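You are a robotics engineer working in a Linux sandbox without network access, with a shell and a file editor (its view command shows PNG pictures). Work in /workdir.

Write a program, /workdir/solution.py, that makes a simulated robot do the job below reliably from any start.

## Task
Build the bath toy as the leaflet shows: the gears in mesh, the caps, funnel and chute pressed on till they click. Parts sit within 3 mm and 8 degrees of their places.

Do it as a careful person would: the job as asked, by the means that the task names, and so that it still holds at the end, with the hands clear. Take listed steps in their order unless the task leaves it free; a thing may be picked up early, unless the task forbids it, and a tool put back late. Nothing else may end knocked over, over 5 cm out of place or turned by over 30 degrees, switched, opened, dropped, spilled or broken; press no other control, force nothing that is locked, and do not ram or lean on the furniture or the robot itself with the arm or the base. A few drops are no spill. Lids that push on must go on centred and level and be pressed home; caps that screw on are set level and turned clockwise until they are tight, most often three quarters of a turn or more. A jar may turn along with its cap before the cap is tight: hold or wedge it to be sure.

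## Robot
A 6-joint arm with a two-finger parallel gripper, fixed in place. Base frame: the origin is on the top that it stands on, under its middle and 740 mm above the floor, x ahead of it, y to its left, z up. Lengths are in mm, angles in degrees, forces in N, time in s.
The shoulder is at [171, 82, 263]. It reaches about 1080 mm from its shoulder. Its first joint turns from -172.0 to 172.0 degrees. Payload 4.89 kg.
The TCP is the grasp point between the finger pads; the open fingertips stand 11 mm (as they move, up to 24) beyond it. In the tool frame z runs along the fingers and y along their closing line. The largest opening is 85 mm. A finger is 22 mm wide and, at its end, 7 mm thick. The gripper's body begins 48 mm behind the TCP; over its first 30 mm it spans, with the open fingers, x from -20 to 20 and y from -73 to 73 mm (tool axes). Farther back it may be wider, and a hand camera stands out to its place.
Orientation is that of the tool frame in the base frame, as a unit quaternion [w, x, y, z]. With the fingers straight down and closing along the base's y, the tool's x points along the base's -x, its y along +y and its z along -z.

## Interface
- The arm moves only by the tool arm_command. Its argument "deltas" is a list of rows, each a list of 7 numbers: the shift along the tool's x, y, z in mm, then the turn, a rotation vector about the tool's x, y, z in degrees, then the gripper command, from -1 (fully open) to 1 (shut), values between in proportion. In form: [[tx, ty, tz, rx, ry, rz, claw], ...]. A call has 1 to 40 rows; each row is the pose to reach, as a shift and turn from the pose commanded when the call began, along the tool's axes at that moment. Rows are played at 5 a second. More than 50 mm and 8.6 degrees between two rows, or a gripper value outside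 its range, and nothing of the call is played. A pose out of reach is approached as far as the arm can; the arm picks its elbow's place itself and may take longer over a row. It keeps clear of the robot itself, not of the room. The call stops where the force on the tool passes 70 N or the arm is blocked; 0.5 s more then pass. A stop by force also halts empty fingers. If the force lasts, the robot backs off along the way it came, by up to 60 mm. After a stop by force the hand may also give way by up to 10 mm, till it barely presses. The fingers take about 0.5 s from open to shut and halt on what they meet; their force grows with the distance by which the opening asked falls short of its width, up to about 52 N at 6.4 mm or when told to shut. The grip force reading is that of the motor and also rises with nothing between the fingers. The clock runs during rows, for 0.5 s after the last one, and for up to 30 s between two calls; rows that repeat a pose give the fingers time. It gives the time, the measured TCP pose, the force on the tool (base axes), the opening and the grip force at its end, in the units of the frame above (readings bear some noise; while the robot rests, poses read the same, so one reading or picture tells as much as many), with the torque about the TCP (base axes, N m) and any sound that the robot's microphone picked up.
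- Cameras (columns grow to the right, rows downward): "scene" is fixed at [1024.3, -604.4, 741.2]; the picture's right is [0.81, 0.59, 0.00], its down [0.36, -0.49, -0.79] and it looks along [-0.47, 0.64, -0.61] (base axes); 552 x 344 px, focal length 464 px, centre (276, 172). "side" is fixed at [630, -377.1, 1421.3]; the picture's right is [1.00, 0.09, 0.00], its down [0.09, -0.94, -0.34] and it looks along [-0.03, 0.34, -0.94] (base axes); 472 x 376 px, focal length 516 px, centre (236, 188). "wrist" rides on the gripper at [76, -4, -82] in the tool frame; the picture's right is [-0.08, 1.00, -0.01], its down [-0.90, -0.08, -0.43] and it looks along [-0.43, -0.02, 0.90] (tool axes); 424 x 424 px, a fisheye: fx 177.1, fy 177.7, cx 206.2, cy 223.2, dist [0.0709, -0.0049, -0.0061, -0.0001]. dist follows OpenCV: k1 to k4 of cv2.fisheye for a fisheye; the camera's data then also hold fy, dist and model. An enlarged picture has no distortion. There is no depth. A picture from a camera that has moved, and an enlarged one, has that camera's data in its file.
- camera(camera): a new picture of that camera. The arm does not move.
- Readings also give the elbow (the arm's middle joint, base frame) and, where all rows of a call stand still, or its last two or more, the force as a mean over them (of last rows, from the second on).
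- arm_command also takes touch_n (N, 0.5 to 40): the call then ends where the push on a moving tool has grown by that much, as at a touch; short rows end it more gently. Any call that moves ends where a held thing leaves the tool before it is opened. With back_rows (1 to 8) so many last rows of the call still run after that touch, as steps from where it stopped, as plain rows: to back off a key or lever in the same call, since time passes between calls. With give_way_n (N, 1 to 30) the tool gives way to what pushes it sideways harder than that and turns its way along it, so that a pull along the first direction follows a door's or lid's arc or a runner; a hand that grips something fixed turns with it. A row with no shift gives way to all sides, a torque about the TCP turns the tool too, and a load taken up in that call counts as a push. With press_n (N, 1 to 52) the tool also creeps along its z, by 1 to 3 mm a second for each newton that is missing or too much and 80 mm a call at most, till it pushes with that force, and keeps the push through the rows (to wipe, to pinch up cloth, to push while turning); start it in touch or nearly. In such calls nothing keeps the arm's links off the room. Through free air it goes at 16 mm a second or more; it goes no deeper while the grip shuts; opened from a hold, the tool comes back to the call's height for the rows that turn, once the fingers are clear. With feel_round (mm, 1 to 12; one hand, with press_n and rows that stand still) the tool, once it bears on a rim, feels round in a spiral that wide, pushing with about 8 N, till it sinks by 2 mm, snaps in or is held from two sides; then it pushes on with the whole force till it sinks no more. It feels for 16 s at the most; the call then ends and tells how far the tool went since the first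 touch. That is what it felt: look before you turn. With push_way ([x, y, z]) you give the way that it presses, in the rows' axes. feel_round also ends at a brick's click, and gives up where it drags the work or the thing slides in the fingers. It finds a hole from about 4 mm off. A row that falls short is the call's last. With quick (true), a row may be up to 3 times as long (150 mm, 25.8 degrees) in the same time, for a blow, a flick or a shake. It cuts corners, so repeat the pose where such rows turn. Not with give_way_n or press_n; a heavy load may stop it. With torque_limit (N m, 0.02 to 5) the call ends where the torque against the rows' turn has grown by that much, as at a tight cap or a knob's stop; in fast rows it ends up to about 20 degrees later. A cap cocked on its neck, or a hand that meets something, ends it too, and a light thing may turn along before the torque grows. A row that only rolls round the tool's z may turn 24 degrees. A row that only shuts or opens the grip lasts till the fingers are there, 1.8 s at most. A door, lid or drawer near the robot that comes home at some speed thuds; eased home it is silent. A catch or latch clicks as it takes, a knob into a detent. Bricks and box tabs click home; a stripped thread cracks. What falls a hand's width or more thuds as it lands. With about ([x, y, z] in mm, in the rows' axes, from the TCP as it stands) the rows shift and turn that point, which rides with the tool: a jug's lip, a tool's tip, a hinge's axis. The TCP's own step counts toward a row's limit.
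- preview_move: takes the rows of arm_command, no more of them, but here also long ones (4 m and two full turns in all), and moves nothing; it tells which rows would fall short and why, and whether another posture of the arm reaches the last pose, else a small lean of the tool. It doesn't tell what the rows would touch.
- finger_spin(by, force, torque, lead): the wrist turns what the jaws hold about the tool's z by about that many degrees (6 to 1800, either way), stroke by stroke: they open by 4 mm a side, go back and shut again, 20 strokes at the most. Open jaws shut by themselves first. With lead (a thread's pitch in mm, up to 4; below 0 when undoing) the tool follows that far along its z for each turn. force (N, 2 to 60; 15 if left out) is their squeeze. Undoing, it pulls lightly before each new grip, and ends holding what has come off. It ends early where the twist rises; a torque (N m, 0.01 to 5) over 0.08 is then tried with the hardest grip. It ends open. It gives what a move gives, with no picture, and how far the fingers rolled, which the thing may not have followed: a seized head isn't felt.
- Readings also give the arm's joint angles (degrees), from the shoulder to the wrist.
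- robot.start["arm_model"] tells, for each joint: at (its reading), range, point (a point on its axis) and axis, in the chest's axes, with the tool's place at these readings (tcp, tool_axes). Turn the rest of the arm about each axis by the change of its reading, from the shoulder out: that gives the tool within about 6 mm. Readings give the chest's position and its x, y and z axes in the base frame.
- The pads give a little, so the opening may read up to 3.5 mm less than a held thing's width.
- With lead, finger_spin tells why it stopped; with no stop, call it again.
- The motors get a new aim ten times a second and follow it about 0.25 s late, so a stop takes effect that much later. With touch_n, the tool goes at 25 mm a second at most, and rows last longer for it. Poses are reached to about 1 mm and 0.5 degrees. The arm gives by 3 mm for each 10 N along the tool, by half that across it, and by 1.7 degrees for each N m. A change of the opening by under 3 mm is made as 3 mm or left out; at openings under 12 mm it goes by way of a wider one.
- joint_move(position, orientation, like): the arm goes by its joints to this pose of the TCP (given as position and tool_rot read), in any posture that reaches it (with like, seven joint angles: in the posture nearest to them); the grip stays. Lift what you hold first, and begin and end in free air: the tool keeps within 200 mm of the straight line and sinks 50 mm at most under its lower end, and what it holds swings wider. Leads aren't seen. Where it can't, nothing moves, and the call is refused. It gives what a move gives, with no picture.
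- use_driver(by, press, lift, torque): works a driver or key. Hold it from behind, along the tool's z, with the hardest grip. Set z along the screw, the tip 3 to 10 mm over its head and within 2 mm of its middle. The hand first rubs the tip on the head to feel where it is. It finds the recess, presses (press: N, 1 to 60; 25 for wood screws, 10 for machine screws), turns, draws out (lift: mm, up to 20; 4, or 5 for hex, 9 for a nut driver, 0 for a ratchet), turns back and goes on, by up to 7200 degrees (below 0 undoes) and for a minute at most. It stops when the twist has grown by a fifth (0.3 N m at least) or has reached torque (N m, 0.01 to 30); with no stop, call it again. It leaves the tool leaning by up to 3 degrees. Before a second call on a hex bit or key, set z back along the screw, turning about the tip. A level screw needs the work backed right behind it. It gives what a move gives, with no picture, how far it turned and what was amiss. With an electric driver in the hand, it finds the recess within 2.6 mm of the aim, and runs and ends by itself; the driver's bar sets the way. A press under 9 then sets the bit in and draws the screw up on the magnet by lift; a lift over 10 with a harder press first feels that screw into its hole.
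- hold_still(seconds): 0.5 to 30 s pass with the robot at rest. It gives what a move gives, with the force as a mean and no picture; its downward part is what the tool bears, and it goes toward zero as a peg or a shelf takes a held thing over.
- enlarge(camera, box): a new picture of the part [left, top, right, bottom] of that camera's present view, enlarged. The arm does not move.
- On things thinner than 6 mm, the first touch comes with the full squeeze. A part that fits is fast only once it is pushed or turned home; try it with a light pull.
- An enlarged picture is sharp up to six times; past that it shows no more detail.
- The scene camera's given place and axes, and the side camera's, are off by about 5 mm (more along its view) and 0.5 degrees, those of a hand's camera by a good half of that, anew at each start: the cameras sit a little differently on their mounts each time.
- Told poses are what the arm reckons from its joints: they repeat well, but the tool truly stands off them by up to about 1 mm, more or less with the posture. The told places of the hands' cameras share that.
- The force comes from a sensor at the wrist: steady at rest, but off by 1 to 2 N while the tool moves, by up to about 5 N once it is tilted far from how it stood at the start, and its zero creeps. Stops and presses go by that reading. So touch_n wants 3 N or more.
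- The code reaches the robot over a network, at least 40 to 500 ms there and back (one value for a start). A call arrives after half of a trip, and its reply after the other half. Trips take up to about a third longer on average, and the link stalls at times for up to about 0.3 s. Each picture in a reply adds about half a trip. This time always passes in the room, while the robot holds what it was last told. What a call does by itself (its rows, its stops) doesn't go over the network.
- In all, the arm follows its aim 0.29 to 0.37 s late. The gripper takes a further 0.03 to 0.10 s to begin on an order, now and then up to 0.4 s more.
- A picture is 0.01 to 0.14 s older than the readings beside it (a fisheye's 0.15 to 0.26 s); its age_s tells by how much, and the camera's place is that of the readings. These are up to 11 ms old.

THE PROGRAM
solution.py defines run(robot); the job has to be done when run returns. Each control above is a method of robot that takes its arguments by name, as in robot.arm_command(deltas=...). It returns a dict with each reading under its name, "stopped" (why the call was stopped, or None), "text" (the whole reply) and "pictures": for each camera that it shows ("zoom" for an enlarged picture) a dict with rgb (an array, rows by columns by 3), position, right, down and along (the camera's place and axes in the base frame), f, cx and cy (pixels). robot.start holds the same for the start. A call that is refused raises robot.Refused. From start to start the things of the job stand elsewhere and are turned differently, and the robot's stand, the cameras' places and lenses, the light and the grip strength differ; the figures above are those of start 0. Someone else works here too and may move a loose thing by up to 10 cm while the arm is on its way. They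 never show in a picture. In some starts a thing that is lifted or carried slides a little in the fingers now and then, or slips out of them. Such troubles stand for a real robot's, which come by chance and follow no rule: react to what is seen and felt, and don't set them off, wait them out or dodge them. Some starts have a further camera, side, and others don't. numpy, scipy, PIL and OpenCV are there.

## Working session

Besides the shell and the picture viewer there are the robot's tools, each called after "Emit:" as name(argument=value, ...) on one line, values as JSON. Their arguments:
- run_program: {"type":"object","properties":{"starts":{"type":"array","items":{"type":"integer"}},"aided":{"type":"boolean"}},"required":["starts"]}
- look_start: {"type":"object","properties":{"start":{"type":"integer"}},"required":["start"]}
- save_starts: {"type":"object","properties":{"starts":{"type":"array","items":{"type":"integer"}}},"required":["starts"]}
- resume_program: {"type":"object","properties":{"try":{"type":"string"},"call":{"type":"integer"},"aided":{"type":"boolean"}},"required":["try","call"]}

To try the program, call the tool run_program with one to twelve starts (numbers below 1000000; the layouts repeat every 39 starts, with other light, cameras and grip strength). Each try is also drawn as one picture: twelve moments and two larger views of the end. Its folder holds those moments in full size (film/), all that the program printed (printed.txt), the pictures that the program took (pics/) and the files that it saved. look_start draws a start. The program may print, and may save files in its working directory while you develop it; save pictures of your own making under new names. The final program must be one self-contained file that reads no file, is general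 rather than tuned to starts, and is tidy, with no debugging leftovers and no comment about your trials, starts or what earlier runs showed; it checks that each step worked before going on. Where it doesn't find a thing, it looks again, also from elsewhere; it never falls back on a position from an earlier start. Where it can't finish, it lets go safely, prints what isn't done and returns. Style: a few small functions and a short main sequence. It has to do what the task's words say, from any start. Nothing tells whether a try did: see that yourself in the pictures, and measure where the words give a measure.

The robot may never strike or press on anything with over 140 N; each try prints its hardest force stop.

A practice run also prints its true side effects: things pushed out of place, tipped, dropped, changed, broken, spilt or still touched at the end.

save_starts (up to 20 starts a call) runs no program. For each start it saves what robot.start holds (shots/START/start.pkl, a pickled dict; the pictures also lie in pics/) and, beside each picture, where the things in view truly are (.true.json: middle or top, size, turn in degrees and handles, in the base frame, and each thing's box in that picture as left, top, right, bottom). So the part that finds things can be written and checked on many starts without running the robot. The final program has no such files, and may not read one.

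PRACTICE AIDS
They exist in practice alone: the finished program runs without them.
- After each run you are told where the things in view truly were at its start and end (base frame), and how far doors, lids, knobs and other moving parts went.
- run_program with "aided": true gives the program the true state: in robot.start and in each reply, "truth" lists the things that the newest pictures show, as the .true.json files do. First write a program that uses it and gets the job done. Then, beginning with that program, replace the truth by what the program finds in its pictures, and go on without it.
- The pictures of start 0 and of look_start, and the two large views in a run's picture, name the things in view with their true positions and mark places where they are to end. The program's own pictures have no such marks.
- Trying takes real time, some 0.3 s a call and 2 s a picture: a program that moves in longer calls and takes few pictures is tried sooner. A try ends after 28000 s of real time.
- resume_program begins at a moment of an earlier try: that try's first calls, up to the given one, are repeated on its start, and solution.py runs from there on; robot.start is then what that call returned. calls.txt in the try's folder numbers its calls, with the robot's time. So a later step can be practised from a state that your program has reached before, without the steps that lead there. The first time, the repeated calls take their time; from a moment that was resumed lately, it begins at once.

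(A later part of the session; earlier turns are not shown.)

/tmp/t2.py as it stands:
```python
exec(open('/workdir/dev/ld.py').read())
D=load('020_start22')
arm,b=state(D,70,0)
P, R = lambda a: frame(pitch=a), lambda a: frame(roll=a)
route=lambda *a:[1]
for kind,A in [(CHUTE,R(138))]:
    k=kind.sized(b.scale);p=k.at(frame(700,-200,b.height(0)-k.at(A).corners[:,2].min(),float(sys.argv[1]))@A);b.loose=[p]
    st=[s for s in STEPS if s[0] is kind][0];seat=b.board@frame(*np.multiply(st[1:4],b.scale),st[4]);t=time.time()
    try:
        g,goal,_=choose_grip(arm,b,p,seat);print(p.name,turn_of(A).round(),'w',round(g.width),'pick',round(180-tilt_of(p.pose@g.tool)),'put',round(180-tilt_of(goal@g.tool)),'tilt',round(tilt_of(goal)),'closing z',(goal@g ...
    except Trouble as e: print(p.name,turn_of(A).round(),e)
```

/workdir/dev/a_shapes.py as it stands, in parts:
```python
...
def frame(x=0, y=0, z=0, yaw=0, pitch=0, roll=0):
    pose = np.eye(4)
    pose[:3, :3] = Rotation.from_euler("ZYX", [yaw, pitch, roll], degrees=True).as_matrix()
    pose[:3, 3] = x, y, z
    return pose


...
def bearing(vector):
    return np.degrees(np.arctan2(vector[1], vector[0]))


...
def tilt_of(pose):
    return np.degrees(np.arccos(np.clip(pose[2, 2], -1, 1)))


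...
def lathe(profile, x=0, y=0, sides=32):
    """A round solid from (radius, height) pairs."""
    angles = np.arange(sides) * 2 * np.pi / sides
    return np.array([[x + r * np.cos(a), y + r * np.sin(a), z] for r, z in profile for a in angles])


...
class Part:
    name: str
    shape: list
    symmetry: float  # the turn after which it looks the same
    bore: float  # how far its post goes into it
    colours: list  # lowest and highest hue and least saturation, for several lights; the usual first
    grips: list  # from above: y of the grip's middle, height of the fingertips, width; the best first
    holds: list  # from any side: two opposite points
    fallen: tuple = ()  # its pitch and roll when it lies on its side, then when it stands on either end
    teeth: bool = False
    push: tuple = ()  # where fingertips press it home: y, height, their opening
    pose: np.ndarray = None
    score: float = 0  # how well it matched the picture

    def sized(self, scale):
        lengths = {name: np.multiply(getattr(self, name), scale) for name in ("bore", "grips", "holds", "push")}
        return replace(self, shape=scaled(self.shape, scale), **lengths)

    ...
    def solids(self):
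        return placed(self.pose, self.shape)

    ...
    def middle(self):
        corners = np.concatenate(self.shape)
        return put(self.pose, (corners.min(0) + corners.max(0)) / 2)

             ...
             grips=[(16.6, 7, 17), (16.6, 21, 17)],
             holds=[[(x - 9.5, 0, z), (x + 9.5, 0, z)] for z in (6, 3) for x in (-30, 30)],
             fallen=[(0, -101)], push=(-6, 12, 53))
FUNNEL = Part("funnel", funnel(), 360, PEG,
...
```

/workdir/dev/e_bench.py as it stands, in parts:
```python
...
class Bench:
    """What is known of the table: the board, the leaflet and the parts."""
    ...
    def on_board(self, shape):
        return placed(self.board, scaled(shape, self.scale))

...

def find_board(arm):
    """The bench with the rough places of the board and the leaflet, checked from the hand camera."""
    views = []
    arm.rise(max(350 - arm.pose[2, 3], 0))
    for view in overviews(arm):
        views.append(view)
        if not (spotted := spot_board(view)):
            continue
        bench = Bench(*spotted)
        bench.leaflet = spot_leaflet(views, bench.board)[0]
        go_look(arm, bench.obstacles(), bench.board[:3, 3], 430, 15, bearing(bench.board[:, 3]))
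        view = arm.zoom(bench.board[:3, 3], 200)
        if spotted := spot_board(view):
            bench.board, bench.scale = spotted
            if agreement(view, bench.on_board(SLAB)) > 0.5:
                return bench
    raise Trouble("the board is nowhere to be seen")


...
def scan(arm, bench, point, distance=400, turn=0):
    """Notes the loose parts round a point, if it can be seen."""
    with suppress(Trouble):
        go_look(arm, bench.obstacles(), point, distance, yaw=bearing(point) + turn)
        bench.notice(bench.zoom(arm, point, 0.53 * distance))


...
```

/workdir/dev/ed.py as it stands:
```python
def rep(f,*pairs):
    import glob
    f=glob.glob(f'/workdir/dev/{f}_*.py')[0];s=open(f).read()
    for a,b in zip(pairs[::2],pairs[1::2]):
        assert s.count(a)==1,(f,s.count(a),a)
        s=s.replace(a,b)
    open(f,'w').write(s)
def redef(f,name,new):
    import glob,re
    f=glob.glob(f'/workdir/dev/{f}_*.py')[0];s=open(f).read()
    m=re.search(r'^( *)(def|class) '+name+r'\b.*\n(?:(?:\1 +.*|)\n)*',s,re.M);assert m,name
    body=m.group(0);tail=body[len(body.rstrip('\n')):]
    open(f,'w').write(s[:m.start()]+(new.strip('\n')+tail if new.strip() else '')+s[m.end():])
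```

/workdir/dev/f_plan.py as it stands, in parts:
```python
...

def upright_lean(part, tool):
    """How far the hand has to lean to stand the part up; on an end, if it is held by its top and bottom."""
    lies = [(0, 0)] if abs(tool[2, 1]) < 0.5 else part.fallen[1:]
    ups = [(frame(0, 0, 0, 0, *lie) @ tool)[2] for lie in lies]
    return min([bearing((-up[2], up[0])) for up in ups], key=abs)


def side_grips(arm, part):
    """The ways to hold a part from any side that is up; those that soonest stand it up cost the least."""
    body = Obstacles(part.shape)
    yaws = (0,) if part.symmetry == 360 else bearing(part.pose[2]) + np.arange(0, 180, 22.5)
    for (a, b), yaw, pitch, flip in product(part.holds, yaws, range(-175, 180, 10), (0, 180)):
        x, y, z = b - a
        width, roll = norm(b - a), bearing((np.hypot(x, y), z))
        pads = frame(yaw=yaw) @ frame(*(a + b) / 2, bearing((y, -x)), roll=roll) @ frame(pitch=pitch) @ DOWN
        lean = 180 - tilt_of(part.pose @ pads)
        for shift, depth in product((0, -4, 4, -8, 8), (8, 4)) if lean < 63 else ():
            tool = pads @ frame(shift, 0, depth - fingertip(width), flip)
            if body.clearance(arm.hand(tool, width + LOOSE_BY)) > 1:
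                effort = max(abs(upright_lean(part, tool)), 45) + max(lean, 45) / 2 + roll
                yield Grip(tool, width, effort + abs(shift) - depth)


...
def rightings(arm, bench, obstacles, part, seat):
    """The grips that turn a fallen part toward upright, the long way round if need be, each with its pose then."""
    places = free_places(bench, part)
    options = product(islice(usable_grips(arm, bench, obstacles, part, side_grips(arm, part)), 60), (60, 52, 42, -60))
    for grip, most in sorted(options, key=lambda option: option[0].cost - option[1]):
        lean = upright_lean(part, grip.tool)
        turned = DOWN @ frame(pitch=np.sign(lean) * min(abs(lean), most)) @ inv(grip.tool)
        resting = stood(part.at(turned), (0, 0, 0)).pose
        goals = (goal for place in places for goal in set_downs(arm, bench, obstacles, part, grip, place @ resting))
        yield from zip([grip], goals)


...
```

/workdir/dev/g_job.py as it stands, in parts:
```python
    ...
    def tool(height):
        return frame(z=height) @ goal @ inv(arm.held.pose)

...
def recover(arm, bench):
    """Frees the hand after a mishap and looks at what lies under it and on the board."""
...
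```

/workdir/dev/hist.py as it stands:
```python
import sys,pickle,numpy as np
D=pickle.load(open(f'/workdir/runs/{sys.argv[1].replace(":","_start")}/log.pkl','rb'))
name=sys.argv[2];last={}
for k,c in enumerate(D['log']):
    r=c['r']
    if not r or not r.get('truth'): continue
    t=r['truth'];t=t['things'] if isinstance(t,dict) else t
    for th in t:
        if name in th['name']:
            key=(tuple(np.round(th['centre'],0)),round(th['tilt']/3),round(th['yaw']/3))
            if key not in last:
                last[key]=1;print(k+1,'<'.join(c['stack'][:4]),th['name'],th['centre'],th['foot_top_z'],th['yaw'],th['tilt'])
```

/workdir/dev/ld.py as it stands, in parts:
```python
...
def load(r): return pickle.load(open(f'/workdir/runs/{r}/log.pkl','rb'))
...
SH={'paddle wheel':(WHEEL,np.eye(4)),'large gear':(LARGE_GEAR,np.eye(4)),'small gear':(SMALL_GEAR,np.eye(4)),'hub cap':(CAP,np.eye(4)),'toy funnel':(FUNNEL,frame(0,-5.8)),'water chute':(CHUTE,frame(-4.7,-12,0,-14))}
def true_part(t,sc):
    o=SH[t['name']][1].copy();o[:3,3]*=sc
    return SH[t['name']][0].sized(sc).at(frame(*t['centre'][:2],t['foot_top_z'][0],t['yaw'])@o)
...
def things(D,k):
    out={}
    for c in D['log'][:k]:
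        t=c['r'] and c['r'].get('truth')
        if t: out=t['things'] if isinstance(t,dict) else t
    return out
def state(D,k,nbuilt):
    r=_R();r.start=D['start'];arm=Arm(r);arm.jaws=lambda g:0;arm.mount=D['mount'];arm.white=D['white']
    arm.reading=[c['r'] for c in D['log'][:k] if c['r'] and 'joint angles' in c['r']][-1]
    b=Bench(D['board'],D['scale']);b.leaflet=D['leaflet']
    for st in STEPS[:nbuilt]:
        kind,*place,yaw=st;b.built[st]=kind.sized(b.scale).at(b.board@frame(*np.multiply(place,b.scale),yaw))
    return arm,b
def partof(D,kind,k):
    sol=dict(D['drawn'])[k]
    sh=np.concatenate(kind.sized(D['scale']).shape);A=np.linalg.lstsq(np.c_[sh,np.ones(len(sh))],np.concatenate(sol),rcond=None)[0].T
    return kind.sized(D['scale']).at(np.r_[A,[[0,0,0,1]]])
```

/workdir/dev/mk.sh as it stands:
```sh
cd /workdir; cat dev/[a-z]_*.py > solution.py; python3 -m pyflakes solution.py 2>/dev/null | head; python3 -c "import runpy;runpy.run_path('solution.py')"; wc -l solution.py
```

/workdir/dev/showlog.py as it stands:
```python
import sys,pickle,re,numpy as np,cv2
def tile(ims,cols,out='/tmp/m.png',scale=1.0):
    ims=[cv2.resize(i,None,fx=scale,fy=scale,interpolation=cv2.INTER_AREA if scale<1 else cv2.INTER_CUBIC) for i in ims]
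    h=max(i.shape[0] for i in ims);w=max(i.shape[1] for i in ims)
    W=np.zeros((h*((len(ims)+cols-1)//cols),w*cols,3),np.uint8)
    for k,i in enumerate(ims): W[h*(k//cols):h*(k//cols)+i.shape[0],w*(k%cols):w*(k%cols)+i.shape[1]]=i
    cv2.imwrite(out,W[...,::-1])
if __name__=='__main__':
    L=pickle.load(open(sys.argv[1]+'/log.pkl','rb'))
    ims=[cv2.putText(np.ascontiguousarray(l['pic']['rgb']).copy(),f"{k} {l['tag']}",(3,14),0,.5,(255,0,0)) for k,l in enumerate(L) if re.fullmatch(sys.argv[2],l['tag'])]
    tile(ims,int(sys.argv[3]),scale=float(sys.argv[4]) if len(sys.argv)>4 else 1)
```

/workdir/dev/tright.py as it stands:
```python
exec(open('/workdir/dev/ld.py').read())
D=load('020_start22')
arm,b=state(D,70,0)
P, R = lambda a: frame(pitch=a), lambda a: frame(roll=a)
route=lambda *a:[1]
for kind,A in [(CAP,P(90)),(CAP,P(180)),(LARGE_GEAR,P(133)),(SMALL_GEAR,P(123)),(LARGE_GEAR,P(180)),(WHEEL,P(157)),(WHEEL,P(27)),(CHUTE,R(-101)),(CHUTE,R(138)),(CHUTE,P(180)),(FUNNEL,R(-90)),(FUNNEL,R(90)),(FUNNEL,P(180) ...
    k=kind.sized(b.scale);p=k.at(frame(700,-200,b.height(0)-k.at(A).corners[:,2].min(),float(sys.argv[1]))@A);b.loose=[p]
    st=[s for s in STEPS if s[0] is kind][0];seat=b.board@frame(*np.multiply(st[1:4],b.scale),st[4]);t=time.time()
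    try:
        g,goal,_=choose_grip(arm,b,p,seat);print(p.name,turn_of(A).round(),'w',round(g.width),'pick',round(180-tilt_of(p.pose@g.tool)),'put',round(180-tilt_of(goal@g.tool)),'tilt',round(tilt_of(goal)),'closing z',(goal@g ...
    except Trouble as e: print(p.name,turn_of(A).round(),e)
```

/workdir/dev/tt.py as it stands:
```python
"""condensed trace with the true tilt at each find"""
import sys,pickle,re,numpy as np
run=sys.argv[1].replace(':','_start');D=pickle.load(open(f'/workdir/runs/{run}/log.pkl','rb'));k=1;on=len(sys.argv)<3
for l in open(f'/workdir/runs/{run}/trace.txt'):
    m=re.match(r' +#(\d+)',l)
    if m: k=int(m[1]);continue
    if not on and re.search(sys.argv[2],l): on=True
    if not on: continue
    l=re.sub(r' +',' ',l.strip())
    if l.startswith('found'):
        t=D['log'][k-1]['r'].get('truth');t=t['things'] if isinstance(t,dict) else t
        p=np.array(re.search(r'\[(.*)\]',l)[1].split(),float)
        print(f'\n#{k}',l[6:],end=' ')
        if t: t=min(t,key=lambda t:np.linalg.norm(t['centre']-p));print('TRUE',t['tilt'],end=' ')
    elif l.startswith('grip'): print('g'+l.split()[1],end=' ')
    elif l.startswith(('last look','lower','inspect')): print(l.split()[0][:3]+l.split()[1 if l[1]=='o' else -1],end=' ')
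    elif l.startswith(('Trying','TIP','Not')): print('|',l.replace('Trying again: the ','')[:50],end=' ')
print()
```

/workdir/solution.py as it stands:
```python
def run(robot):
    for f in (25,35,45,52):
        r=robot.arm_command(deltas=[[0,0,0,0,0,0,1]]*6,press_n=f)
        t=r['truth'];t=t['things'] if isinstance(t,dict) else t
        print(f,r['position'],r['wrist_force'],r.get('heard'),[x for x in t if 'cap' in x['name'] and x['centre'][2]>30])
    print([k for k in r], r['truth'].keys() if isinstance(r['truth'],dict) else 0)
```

View /tmp/m.png

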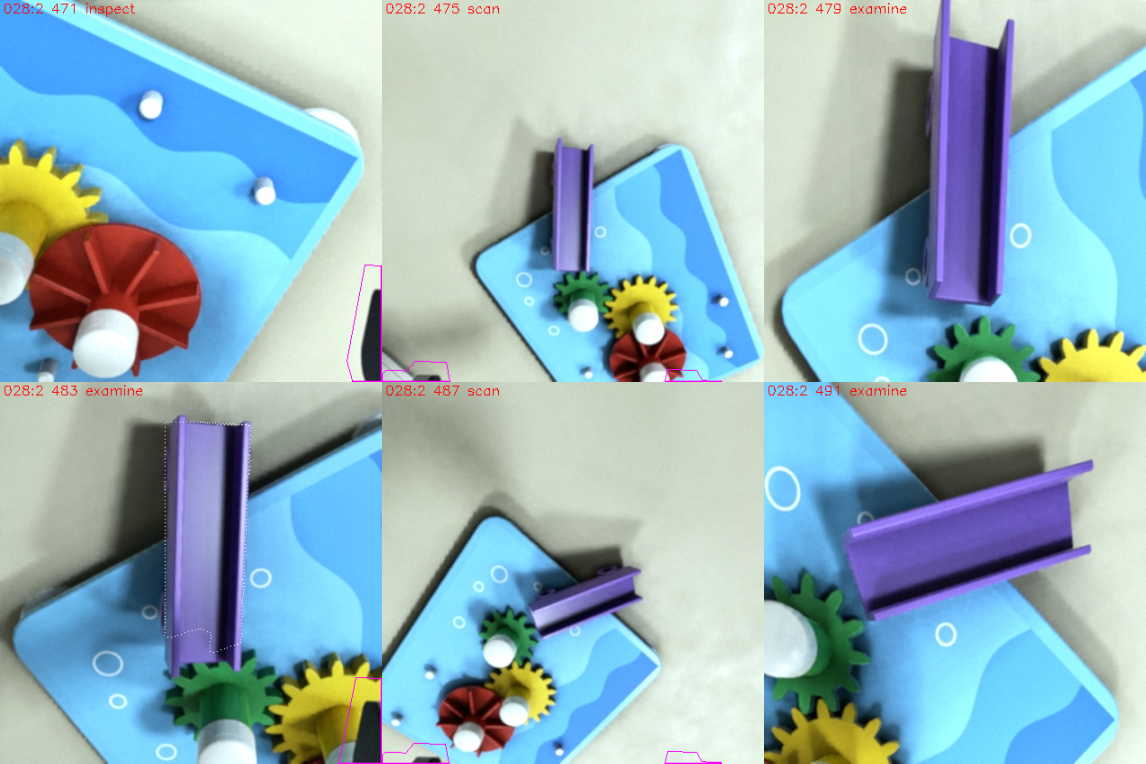

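```bash
cd /workdir && cat > /tmp/e.py <<'E'
exec(open('/workdir/dev/ed.py').read())
rep('a','''             holds=[[(x - 9.5, 0, z), (x + 9.5, 0, z)] for z in (6, 3) for x in (-30, 30)],
             fallen=[(0, -101)],''','''             holds=[[(x - 9.5, 0, 6), (x + 9.5, 0, 6)] for x in (-30, 30)] + [[(0, 19, 0), (0, 19, 28)]],
             fallen=[(0, -101), (0, 50)],''',
'# its pitch and roll when it lies on its side, then when it stands on either end','# its pitch and roll when it lies on its side, then those to which it is turned from there')
redef('f','upright_lean','''
def upright_lean(part, tool):
    """How far and which way the hand has to lean to stand the part up; part way, if it holds top and bottom."""
    lies = [(0, 0)] if abs(tool[2, 1]) < 0.5 else part.fallen[1:]
    up = min([(frame(0, 0, 0, 0, *lie) @ tool)[2] for lie in lies], key=lambda up: up[2])
    return bearing((-up[2], norm(up[:2]))), frame(yaw=bearing(up))
''')
rep('f','max(abs(upright_lean(part, tool)), 45) + max(lean, 45) / 2 + roll','max(upright_lean(part, tool)[0], 45) + max(lean, 45) / 2 + roll / 2',
'''        lean = upright_lean(part, grip.tool)
        turned = DOWN @ frame(pitch=np.sign(lean) * min(abs(lean), most)) @ inv(grip.tool)
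''','''        lean, way = upright_lean(part, grip.tool)
        turned = DOWN @ way @ frame(pitch=min(lean, most)) @ inv(grip.tool @ way)
''','(60, 52, 42, -60)','(60, 52, 42)','turn a fallen part toward upright, the long way round if need be, each','turn a fallen part as far toward upright as the hand can lean, each')
E
python3 /tmp/e.py; sed 's/^for kind,A in \[.*/for kind,A in [(CHUTE,R(138)),(CHUTE,R(90)),(CHUTE,R(-101)),(CHUTE,R(180)),(FUNNEL,R(-90)),(FUNNEL,R(180))]:/' dev/tright.py > /tmp/t2.py; for y in 0 110 200; do OMP_NUM_THREADS=1 python3 /tmp/t2.py $y; done; sh dev/mk.sh; grep -A3 "held thing left" runs/028_start2/trace.txt | cut -c1-120 | head -8
```

```text
chute [138.   0.   0.] the chute can't be gripped where it lies
chute [90.  0.  0.] w 27 pick 5 put 40 tilt 50 closing z -0.64 0.5
chute [-101.   -0.   -0.] w 18 pick 36 put 52 tilt 13 closing z 0.0 2.5
chute [180.   0.   0.] w 18 pick 45 put 60 tilt 75 closing z 0.0 0.7
funnel [-90.   0.   0.] w 29 pick 35 put 27 tilt 90 closing z 0.0 0.6
funnel [180.   0.   0.] w 43 pick 45 put 60 tilt 75 closing z 0.0 0.8
chute [138.   0.   0.] the chute can't be gripped where it lies
chute [90.  0.  0.] w 27 pick 5 put 40 tilt 50 closing z 0.64 0.5
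chute [-101.   -0.   -0.] w 18 pick 36 put 52 tilt 13 closing z 0.0 2.3
chute [180.   0.   0.] w 18 pick 45 put 52 tilt 83 closing z -0.0 0.7
funnel [-90.   0.   0.] w 29 pick 45 put 17 tilt 90 closing z -0.0 0.5
funnel [180.   0.   0.] w 43 pick 45 put 60 tilt 75 closing z 0.0 0.8
chute [138.   0.   0.] the chute can't be gripped where it lies
chute [90.  0.  0.] w 27 pick 5 put 40 tilt 50 closing z 0.64 0.5
chute [-101.   -0.   -0.] w 18 pick 36 put 52 tilt 13 closing z 0.0 1.8
chute [180.   0.   0.] w 18 pick 45 put 60 tilt 75 closing z 0.0 0.6
funnel [-90.   0.   0.] w 29 pick 35 put 27 tilt 90 closing z -0.0 0.6
funnel [180.   0.   0.] w 43 pick 45 put 60 tilt 75 closing z 0.0 0.8
1409 solution.py
    #244 t311.2 play<jaws<take n3  p[781.5, -448.8, 39.1] f[0.0, 0.4, 0.6] g20.4 stopped in row 3: the held thing left t
    #245 t312.5 play<jaws<take n3  p[781.5, -448.8, 39.1] f[0.2, 0.5, 0.5] g20.4  
    #246 t314.1 play<jaws<take n3  p[781.5, -448.8, 39.1] f[0.2, 0.5, 0.9] g20.4  
    #247 t315.1 play<line<take n1 {'touch_n': 10} p[781.5, -448.6, 40.1] f[0.5, 0.1, 0.3] g20.4  
--
    #452 t594.2 play<follow<bring n20  p[379.9, -421.0, 152.8] f[0.4, -0.2, -0.1] g0.0 stopped in row 19: the held thing
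Trying again: stopped in row 19: the held thing left the tool; the commanded pose is now the measured one
    #453 t595.8 play<jaws<release n3  p[380.2, -420.8, 152.8] f[0.0, 0.2, 0.3] g8.0  
```

```bash
cd /workdir && cat > /tmp/e.py <<'E'
exec(open('/workdir/dev/ed.py').read())
rep('a','[[(x - 9.5, 0, 6), (x + 9.5, 0, 6)] for x in (-30, 30)]','[[(x - 9.5, 0, 4), (x + 9.5, 0, 4)] for x in (-30, 30)]')
rep('f','(60, 52, 42)','(60, 52, 42, -60)','turn a fallen part as far toward upright as the hand can lean, each','turn a fallen part toward upright, the long way round if need be, each')
E
python3 /tmp/e.py; for y in 0 200; do OMP_NUM_THREADS=1 python3 /tmp/t2.py $y | grep chute; done; cat >> dev/z_wrap.py <<'E'
RESUME=0
if RESUME:
    _build=build
    def build(arm,bench):
        for st in STEPS[:RESUME]:
            kind,*place,yaw=st;bench.built[st]=kind.sized(bench.scale).at(bench.board@frame(*np.multiply(place,bench.scale),yaw))
        scan(arm,bench,bench.board[:3,3],turn=40)
        _build(arm,bench)
E
sh dev/mk.sh; sed -i 's/^RESUME=0/RESUME=6/' solution.py
```

```text
chute [138.   0.   0.] w 18 pick 17 put 60 tilt 145 closing z -0.0 1.6
chute [90.  0.  0.] w 27 pick 5 put 40 tilt 50 closing z -0.64 0.5
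chute [-101.   -0.   -0.] w 18 pick 36 put 52 tilt 13 closing z 0.0 2.6
chute [180.   0.   0.] w 18 pick 55 put 60 tilt 65 closing z -0.0 0.8
chute [138.   0.   0.] w 18 pick 17 put 60 tilt 145 closing z -0.0 1.7
chute [90.  0.  0.] w 27 pick 5 put 40 tilt 50 closing z 0.64 0.5
chute [-101.   -0.   -0.] w 18 pick 36 put 52 tilt 13 closing z 0.0 1.8
chute [180.   0.   0.] w 18 pick 45 put 60 tilt 75 closing z 0.0 0.6
1417 solution.py
```

Emit:
resume_program(try="028_start2", call=455, aided=true)

```text
start 2: the program ran to its end; ended at 652 s after 44 calls; force stops 0; side effects: none; picture: runs/030_start2/film.png
truly, at the start (base frame, mm): paddle wheel middle [782.0, -450.0, 7.0], turned -93.0 degrees; large gear middle [720.0, -355.0, 7.0], turned -126.0 degrees; small gear middle [312.0, -345.0, 7.0], turned 170.0 degrees; hub cap middle [362.0, -561.0, -1.0], turned -55.0 degrees; hub cap middle [299.0, -451.0, -1.0], turned 131.0 degrees; hub cap middle [329.0, -170.0, -1.0], turned 78.0 degrees; toy funnel middle [571.0, -220.0, 5.0], turned 173.0 degrees; water chute middle [77.0, -341.0, 4.0], turned 173.0 degrees
truly, at the end (base frame, mm): paddle wheel middle [498.0, -418.0, 24.0], turned -111.0 degrees; large gear middle [457.0, -392.0, 24.0], turned -149.0 degrees; small gear middle [412.0, -420.0, 24.0], turned 166.0 degrees; hub cap middle [413.0, -420.0, 48.0], turned -38.0 degrees; hub cap middle [457.0, -391.0, 48.0], turned 148.0 degrees; hub cap middle [498.0, -418.0, 48.0], turned 65.0 degrees; toy funnel middle [571.0, -220.0, 5.0], turned 173.0 degrees; water chute middle [352.0, -374.0, 19.0], turned 132.0 degrees; leaflet middle [347.0, -709.0, 128.0], turned 170.0 degrees
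Not done: large gear, small gear, paddle wheel, cap, cap, cap, chute, funnel (the board's axles and pegs could not be measured). cpu 2
```

```bash
cd /workdir && python3 dev/tt.py 030:2 | cut -c1-200
```

```text
| Not done: large gear, small gear, paddle wheel, ca 
```

```bash
cd /workdir && python3 - <<'E'
s=open('dev/z_wrap.py').read();open('dev/z_wrap.py','w').write(s[:s.index('RESUME=0')])
E
cat > dev/mkr.py <<'E'
"""dev build for resume_program: mkr.py run:start nbuilt"""
import sys,pickle,glob,numpy as np
D=pickle.load(open(f"/workdir/runs/{sys.argv[1].replace(':','_start')}/log.pkl",'rb'))
A=lambda k:f'np.array({np.array(D[k]).tolist()})'
extra=f'''
def find_board(arm):
    b=Bench({A('board')},{float(D['scale'])});b.leaflet=list({A('leaflet')});arm.mount={A('mount')};arm.white={A('white')}
    for st in STEPS[:{sys.argv[2]}]:
        kind,*place,yaw=st;b.built[st]=kind.sized(b.scale).at(b.board@frame(*np.multiply(place,b.scale),yaw))
    arm.robot.extra.update(board=b.board, scale=b.scale, mount=arm.mount, leaflet=b.leaflet, white=arm.white)
    return b
def measure_board(arm,b): recover(arm,b)
NEAR_PLACES,ALL_PLACES=[],NEAR_PLACES+ALL_PLACES
'''
fs=sorted(glob.glob('/workdir/dev/[a-z]_*.py'))
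open('/workdir/solution.py','w').write(''.join(open(f).read() for f in fs[:-1])+extra+open(fs[-1]).read())
E
python3 dev/mkr.py 028:2 6
```

```text
(no output)
```

Emit:
resume_program(try="028_start2", call=455, aided=true)

```text
start 2: the program ran to its end; ended at 945 s after 219 calls; force stops 0; side effects: none; picture: runs/031_start2/film.png
truly, at the start (base frame, mm): paddle wheel middle [782.0, -450.0, 7.0], turned -93.0 degrees; large gear middle [720.0, -355.0, 7.0], turned -126.0 degrees; small gear middle [312.0, -345.0, 7.0], turned 170.0 degrees; hub cap middle [362.0, -561.0, -1.0], turned -55.0 degrees; hub cap middle [299.0, -451.0, -1.0], turned 131.0 degrees; hub cap middle [329.0, -170.0, -1.0], turned 78.0 degrees; toy funnel middle [571.0, -220.0, 5.0], turned 173.0 degrees; water chute middle [77.0, -341.0, 4.0], turned 173.0 degrees
truly, at the end (base frame, mm): paddle wheel middle [498.0, -418.0, 24.0], turned -111.0 degrees; large gear middle [457.0, -392.0, 24.0], turned -149.0 degrees; small gear middle [412.0, -420.0, 24.0], turned 166.0 degrees; hub cap middle [413.0, -420.0, 48.0], turned -38.0 degrees; hub cap middle [457.0, -391.0, 48.0], turned 148.0 degrees; hub cap middle [498.0, -418.0, 48.0], turned 65.0 degrees; toy funnel middle [502.0, -484.0, 22.0], turned 165.0 degrees; water chute middle [516.0, -357.0, 21.0], turned 166.0 degrees; leaflet middle [347.0, -709.0, 128.0], turned 170.0 degrees
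Trying again: stopped in row 9: the held thing left the tool; the commanded pose is now the measured one
The bath toy is built. cpu 26
```

```bash
cd /workdir && python3 dev/tt.py 031:2 | cut -c1-200
```

```text
#23 chute [ 353.2 -375.6 18.5] tilt 100 score 0.74 TRUE 100 g90 las0.91 | Trying again: stopped in row 9: the held thing lef ins0.13 ins0.18 
#69 chute [ 303.3 -338.8 5.5] tilt 175 score 0.91 TRUE 180 g145 las0.73 low0.4 
#103 chute [ 223. -350.5 7.2] tilt 102 score 0.87 TRUE 101 g75 las0.88 low-1.0 
#134 chute [ 226.9 -332.5 3.9] tilt 0 score 0.89 TRUE 0 g0 las0.96 low8.1 ins0.84 
#188 funnel [ 570.6 -219.2 5.5] tilt 0 score 0.89 TRUE 0 g0 las0.96 low-0.3 ins0.87 
```

```bash
cd /workdir && grep -B10 -m1 "Trying again" runs/031_start2/trace.txt | cut -c1-170; python3 dev/hist.py 031:2 chute | head -8;  grep -A12 "lower 8.1" runs/031_start2/trace.txt | cut -c1-170
```

```text
    #28 t637.7 play<line<take n2  p[357.3, -363.7, 81.5] f[1.2, -0.1, 0.5] g39.6  
    #30 pic take<fetch
  last look [0.3 0.7 0. ] 0.91
    #31 t640.1 play<line<settle n1  p[357.3, -365.0, 71.8] f[0.8, -0.9, 1.3] g39.6  
    #32 t642.3 play<line<take n7 {'touch_n': 6} p[354.9, -370.1, 41.4] f[1.2, -0.9, 0.7] g39.6  
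    #33 t643.9 play<jaws<take n3  p[354.9, -370.0, 41.5] f[1.2, -0.4, 1.4] g26.0  
    #34 t645.4 play<jaws<take n3  p[354.9, -370.0, 41.6] f[1.4, -0.4, 1.3] g26.0  
    #35 t648.4 play<line<take n11 {'touch_n': 10} p[304.1, -357.1, 42.4] f[1.5, -1.2, 0.0] g26.0  
    #36 t652.8 play<line<take n18 {'touch_n': 10} p[313.5, -341.9, 126.5] f[1.6, -0.8, -0.3] g26.0  
    #38 t655.3 play<follow<carry_off n20  p[276.3, -353.2, 91.5] f[1.1, -0.1, -0.5] g0.0 stopped in row 9: the held thing left the tool; the commanded pose is  
Trying again: stopped in row 9: the held thing left the tool; the commanded pose is now the measured one
1 play<jaws<release<recover water chute [352.0, -374.0, 19.0] [-13.0, 50.0] 132.0 100
33 play<jaws<take<fetch water chute [353.0, -374.0, 19.0] [-13.0, 50.0] 131.0 100
35 play<line<take<fetch water chute [302.0, -361.0, 20.0] [-12.0, 51.0] 131.0 100
36 play<line<take<fetch water chute [311.0, -346.0, 104.0] [72.0, 135.0] 131.0 100
38 play<follow<carry_off<fetch water chute [302.0, -337.0, 4.0] [-9.0, 17.0] 145.0 180
39 play<jaws<release<recover water chute [302.0, -338.0, 4.0] [-9.0, 18.0] 145.0 180
79 play<jaws<take<fetch water chute [303.0, -338.0, 4.0] [-9.0, 18.0] 145.0 180
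81 play<line<take<fetch water chute [303.0, -337.0, 5.0] [-8.0, 19.0] 145.0 180
  lower 8.1 [ 0.1 -0.3]
    #157 t857.1 play<press<mount n6 {'press_n': 10} p[516.6, -360.7, 53.7] f[-2.5, -0.4, 9.8] g15.6  
    #158 t859.0 play<press<mount n6 {'press_n': 18} p[516.6, -360.7, 53.6] f[-4.8, -0.4, 18.1] g15.6  
    #159 t861.0 play<press<mount n6 {'press_n': 24} p[516.6, -360.7, 53.5] f[-5.7, 1.1, 22.9] g15.6  
    #160 t863.0 play<jaws<release n3  p[516.6, -360.5, 53.3] f[0.1, 0.0, 0.4] g23.6  
    #161 t865.0 play<line<release n6  p[516.6, -360.0, 104.4] f[0.3, -0.4, 0.1] g23.6  
    #162 t866.9 play<jaws<release n3  p[516.7, -359.8, 104.1] f[0.4, 0.0, 0.1] g85.2  
    #164 t868.5 play<follow<go_look n3  p[501.2, -349.5, 132.1] f[1.1, -0.7, -0.5] g85.2  
    #166 pic inspect<add_part
  inspect [ 0.6 -0.3  0.1] 0.84
    #167 t871.6 play<jaws<press_home n3  p[501.4, -349.5, 132.0] f[0.9, -0.6, 0.1] g49.2  
    #169 t875.7 play<follow<press_home n16  p[526.3, -341.0, 90.8] f[-0.3, -0.5, 0.4] g49.2  
    #170 t877.3 play<line<settle n4  p[525.8, -341.7, 53.2] f[0.2, -0.7, -0.1] g49.2  
```

```bash
cd /workdir && grep -B16 "lower 8.1" runs/031_start2/trace.txt | cut -c1-170; echo; grep -B19 "does not go over" runs/027_start19/trace.txt | cut -c1-170; cat > dev/inhand.py <<'E'
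"""compare the in-hand estimate with truth"""
exec(open('/workdir/dev/ld.py').read())
import os
for run in sorted(os.listdir('/workdir/runs')):
    if run<sys.argv[1] or not os.path.exists(f'/workdir/runs/{run}/log.pkl'): continue
    D=load(run);out=[]
    for k,sol in D.get('drawn',[]):
        if 'look_in_hand' not in D['log'][k-1]['stack']: continue
        kind=[q for q in (CAP,CHUTE,FUNNEL,WHEEL,LARGE_GEAR,SMALL_GEAR) if len(q.shape)==len(sol)][0];p=partof(D,kind,k)
        ts=[t for t in things(D,k) if t['name'] in SH and SH[t['name']][0] is kind]
        if not ts: continue
        t=min(ts,key=lambda t:norm(t['centre']-p.middle));q=true_part(t,D['scale']);d=p.middle-q.middle;d[2]=p.middle[2]-t['centre'][2]
        if norm(d[:2])>1.6 or abs(d[2])>3 or abs(tilt_of(p.pose)-t['tilt'])>3 or t['tilt']>3: out.append((k,kind.name,d.round(1).tolist(),round(tilt_of(p.pose)),t['tilt']))
    print(run,out)
E
python3 dev/inhand.py 027
```

```text
    #143 t829.4 play<line<settle n1  p[222.1, -329.6, 64.8] f[0.0, 0.1, 0.7] g28.4  
    #144 t831.3 play<line<take n6 {'touch_n': 6} p[222.0, -329.5, 34.5] f[-0.2, 0.0, 0.7] g28.4  
    #145 t832.9 play<jaws<take n3  p[222.0, -329.7, 35.5] f[0.3, 0.0, 0.2] g15.9  
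    #146 t834.4 play<jaws<take n3  p[222.0, -329.7, 35.5] f[0.3, 0.0, 0.7] g15.9  
    #147 t835.4 play<line<take n1 {'touch_n': 10} p[222.0, -329.7, 35.5] f[0.4, 0.0, 0.8] g15.9  
    #148 t839.8 play<line<take n18 {'touch_n': 10} p[222.1, -329.0, 122.5] f[0.4, -0.1, -1.4] g15.6  
    #150 t844.8 play<follow<bring n20  p[394.3, -378.6, 127.6] f[-0.3, -0.8, 0.7] g15.6  
    #151 t847.9 play<follow<bring n12  p[515.2, -359.7, 118.9] f[-0.2, 0.2, 0.1] g15.6  
    #152 t850.7 play<line<bring n10 {'touch_n': 6} p[516.2, -360.4, 73.9] f[0.4, -0.6, 0.0] g15.6  
    #154 pic look_in_hand<bring
  TRUTH water chute d[ 1.6 -2.8  0.3] tilt 1
  in hand 0.76 [0.7 0.2 0. ] [ 0.  -0.   0.3]
  in hand 0.85 [ 0.5  0.2 -0.5] [0.  1.5 0.1]
  in hand 0.84 [ 0.5  0.2 -0.5] [-0.   1.4  0. ]
    #155 t853.3 play<line<settle n1  p[517.0, -360.5, 67.4] f[-0.4, 0.3, 0.1] g15.6  
    #156 t855.1 play<line<lower n7 {'touch_n': 6} p[516.8, -360.6, 60.7] f[0.0, -0.7, -0.2] g15.6 stopped in row 5: the force on the tool changed by as much as was aske 
  lower 8.1 [ 0.1 -0.3]

    #389 t488.1 play<follow<bring n20  p[214.9, 592.0, 124.0] f[-1.2, 0.2, -0.1] g17.1  
    #390 t492.8 play<follow<bring n20  p[242.2, 579.7, 124.5] f[-0.9, 0.3, 0.3] g17.1  
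    #391 t497.6 play<follow<bring n20  p[268.4, 566.5, 123.5] f[-0.8, 0.1, -0.4] g17.1  
    #392 t500.9 play<follow<bring n13  p[283.3, 556.8, 123.0] f[-1.5, 0.5, 0.5] g17.1  
    #393 t503.8 play<line<bring n11 {'touch_n': 6} p[283.5, 556.9, 71.9] f[-0.7, -0.2, 0.4] g17.1  
    #395 pic look_in_hand<bring
  TRUTH water chute d[-1.5  3.5  7.3] tilt 3
  in hand 0.62 [1.6 1.5 0. ] [-0.  -0.  -0.2]
  in hand 0.86 [ 2.4  0.9 -0.6] [ 0.1 -6.9  1. ]
  in hand 0.8 [0.2 0.8 4.9] [-0.   0.8  0.8]
    #396 t506.4 play<line<settle n2  p[281.2, 554.1, 63.7] f[-1.9, -0.1, 0.5] g17.1  
    #397 t507.3 play<line<settle n1  p[281.2, 554.0, 64.8] f[-1.2, 0.1, 0.5] g17.1  
    #398 t508.7 play<line<lower n7 {'touch_n': 6} p[281.2, 554.0, 60.8] f[-1.3, 0.3, 1.4] g17.1 stopped in row 4: the force on the tool changed by as much as was aske 
  lower 12.2 [0.2 0.3]
    #399 t523.4 play<slip_on<mount n5 {'press_n': 9, 'feel_round': 4} p[283.6, 555.2, 57.4] f[-2.3, 1.1, 1.8] g17.1 stopped in row 5: it sank and bears again, or is held 
  feel [2.2, 0.9, -2.8]
    #400 t524.3 play<line<rise n1  p[283.6, 555.0, 58.4] f[-1.8, 0.7, 0.0] g17.1  
    #401 t525.5 play<line<lower n5 {'touch_n': 6} p[283.7, 555.2, 57.7] f[-1.4, 0.6, 1.6] g17.1 stopped in row 3: the force on the tool changed by as much as was aske 
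  lower 9.6 [1.5 1.2]
Trying again: the chute does not go over its post
027_start19 [(395, 'chute', [0.8, 2.1, 7.9], 7, 3)]
027_start24 []
027_start25 []
027_start26 [(306, 'cap', [-0.6, -1.6, 1.2], 0, 0), (434, 'cap', [-2.1, -0.4, 0.6], 0, 0)]
027_start27 []
027_start28 []
027_start29 []
027_start31 [(405, 'chute', [0.2, 1.9, -1.2], 3, 3)]
028_start10 []
028_start11 []
028_start12 []
028_start15 []
028_start2 [(135, 'small gear', [-0.3, 1.2, 1.3], 4, 0)]
028_start22 []
028_start23 []
028_start32 []
028_start33 []
028_start36 []
028_start37 []
028_start38 []
030_start2 []
031_start2 []
```

```bash
cd /workdir && cat > /tmp/e.py <<'E'
exec(open('/workdir/dev/ed.py').read())
redef('f','way_out','''
def way_out(bench, part):
    """The least level shift that draws the part out from under the board, the stand or the paddle wheel."""
    def plan(points):
        return cv2.convexHull(points.reshape(-1, 3)[:, :2].astype(np.float32))

    corners, margin = part.corners, lathe([(3, 0)], sides=8)
    wheel = [other.solids[2] for other in bench.built.values() if other.name == WHEEL.name]
    pairs = [(plan(low[:, None] + margin), plan(roof)) for roof in bench.on_board(SLAB) + ROBOT_STAND[:1] + wheel
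             if len(low := corners[corners[:, 2] < roof[:, 2].min() + 1])]
    for shift in sorted(np.float32(list(product(range(-60, 61, 2), repeat=2))), key=norm):
        if not any(cv2.intersectConvexConvex(low + shift, roof)[0] > 0 for low, roof in pairs):
            return frame(*shift)
    return frame()
''')
E
python3 /tmp/e.py; sh dev/mk.sh; cat > /tmp/t1.py <<'E'
exec(open('/workdir/dev/ld.py').read())
D=load('031_start2');arm,b=state(D,23,6);print(way_out(b,partof(D,CHUTE,23))[:3,3])
for y in (-150,-130,-120,-110): print(way_out(b,LARGE_GEAR.sized(b.scale).at(b.board@frame(0,y)))[:3,3])
E
python3 /tmp/t1.py
```

```text
1409 solution.py
[0. 0. 0.]
[0. 0. 0.]
[2. 2. 0.]
[ 4. 12.  0.]
[ 6. 22.  0.]
```

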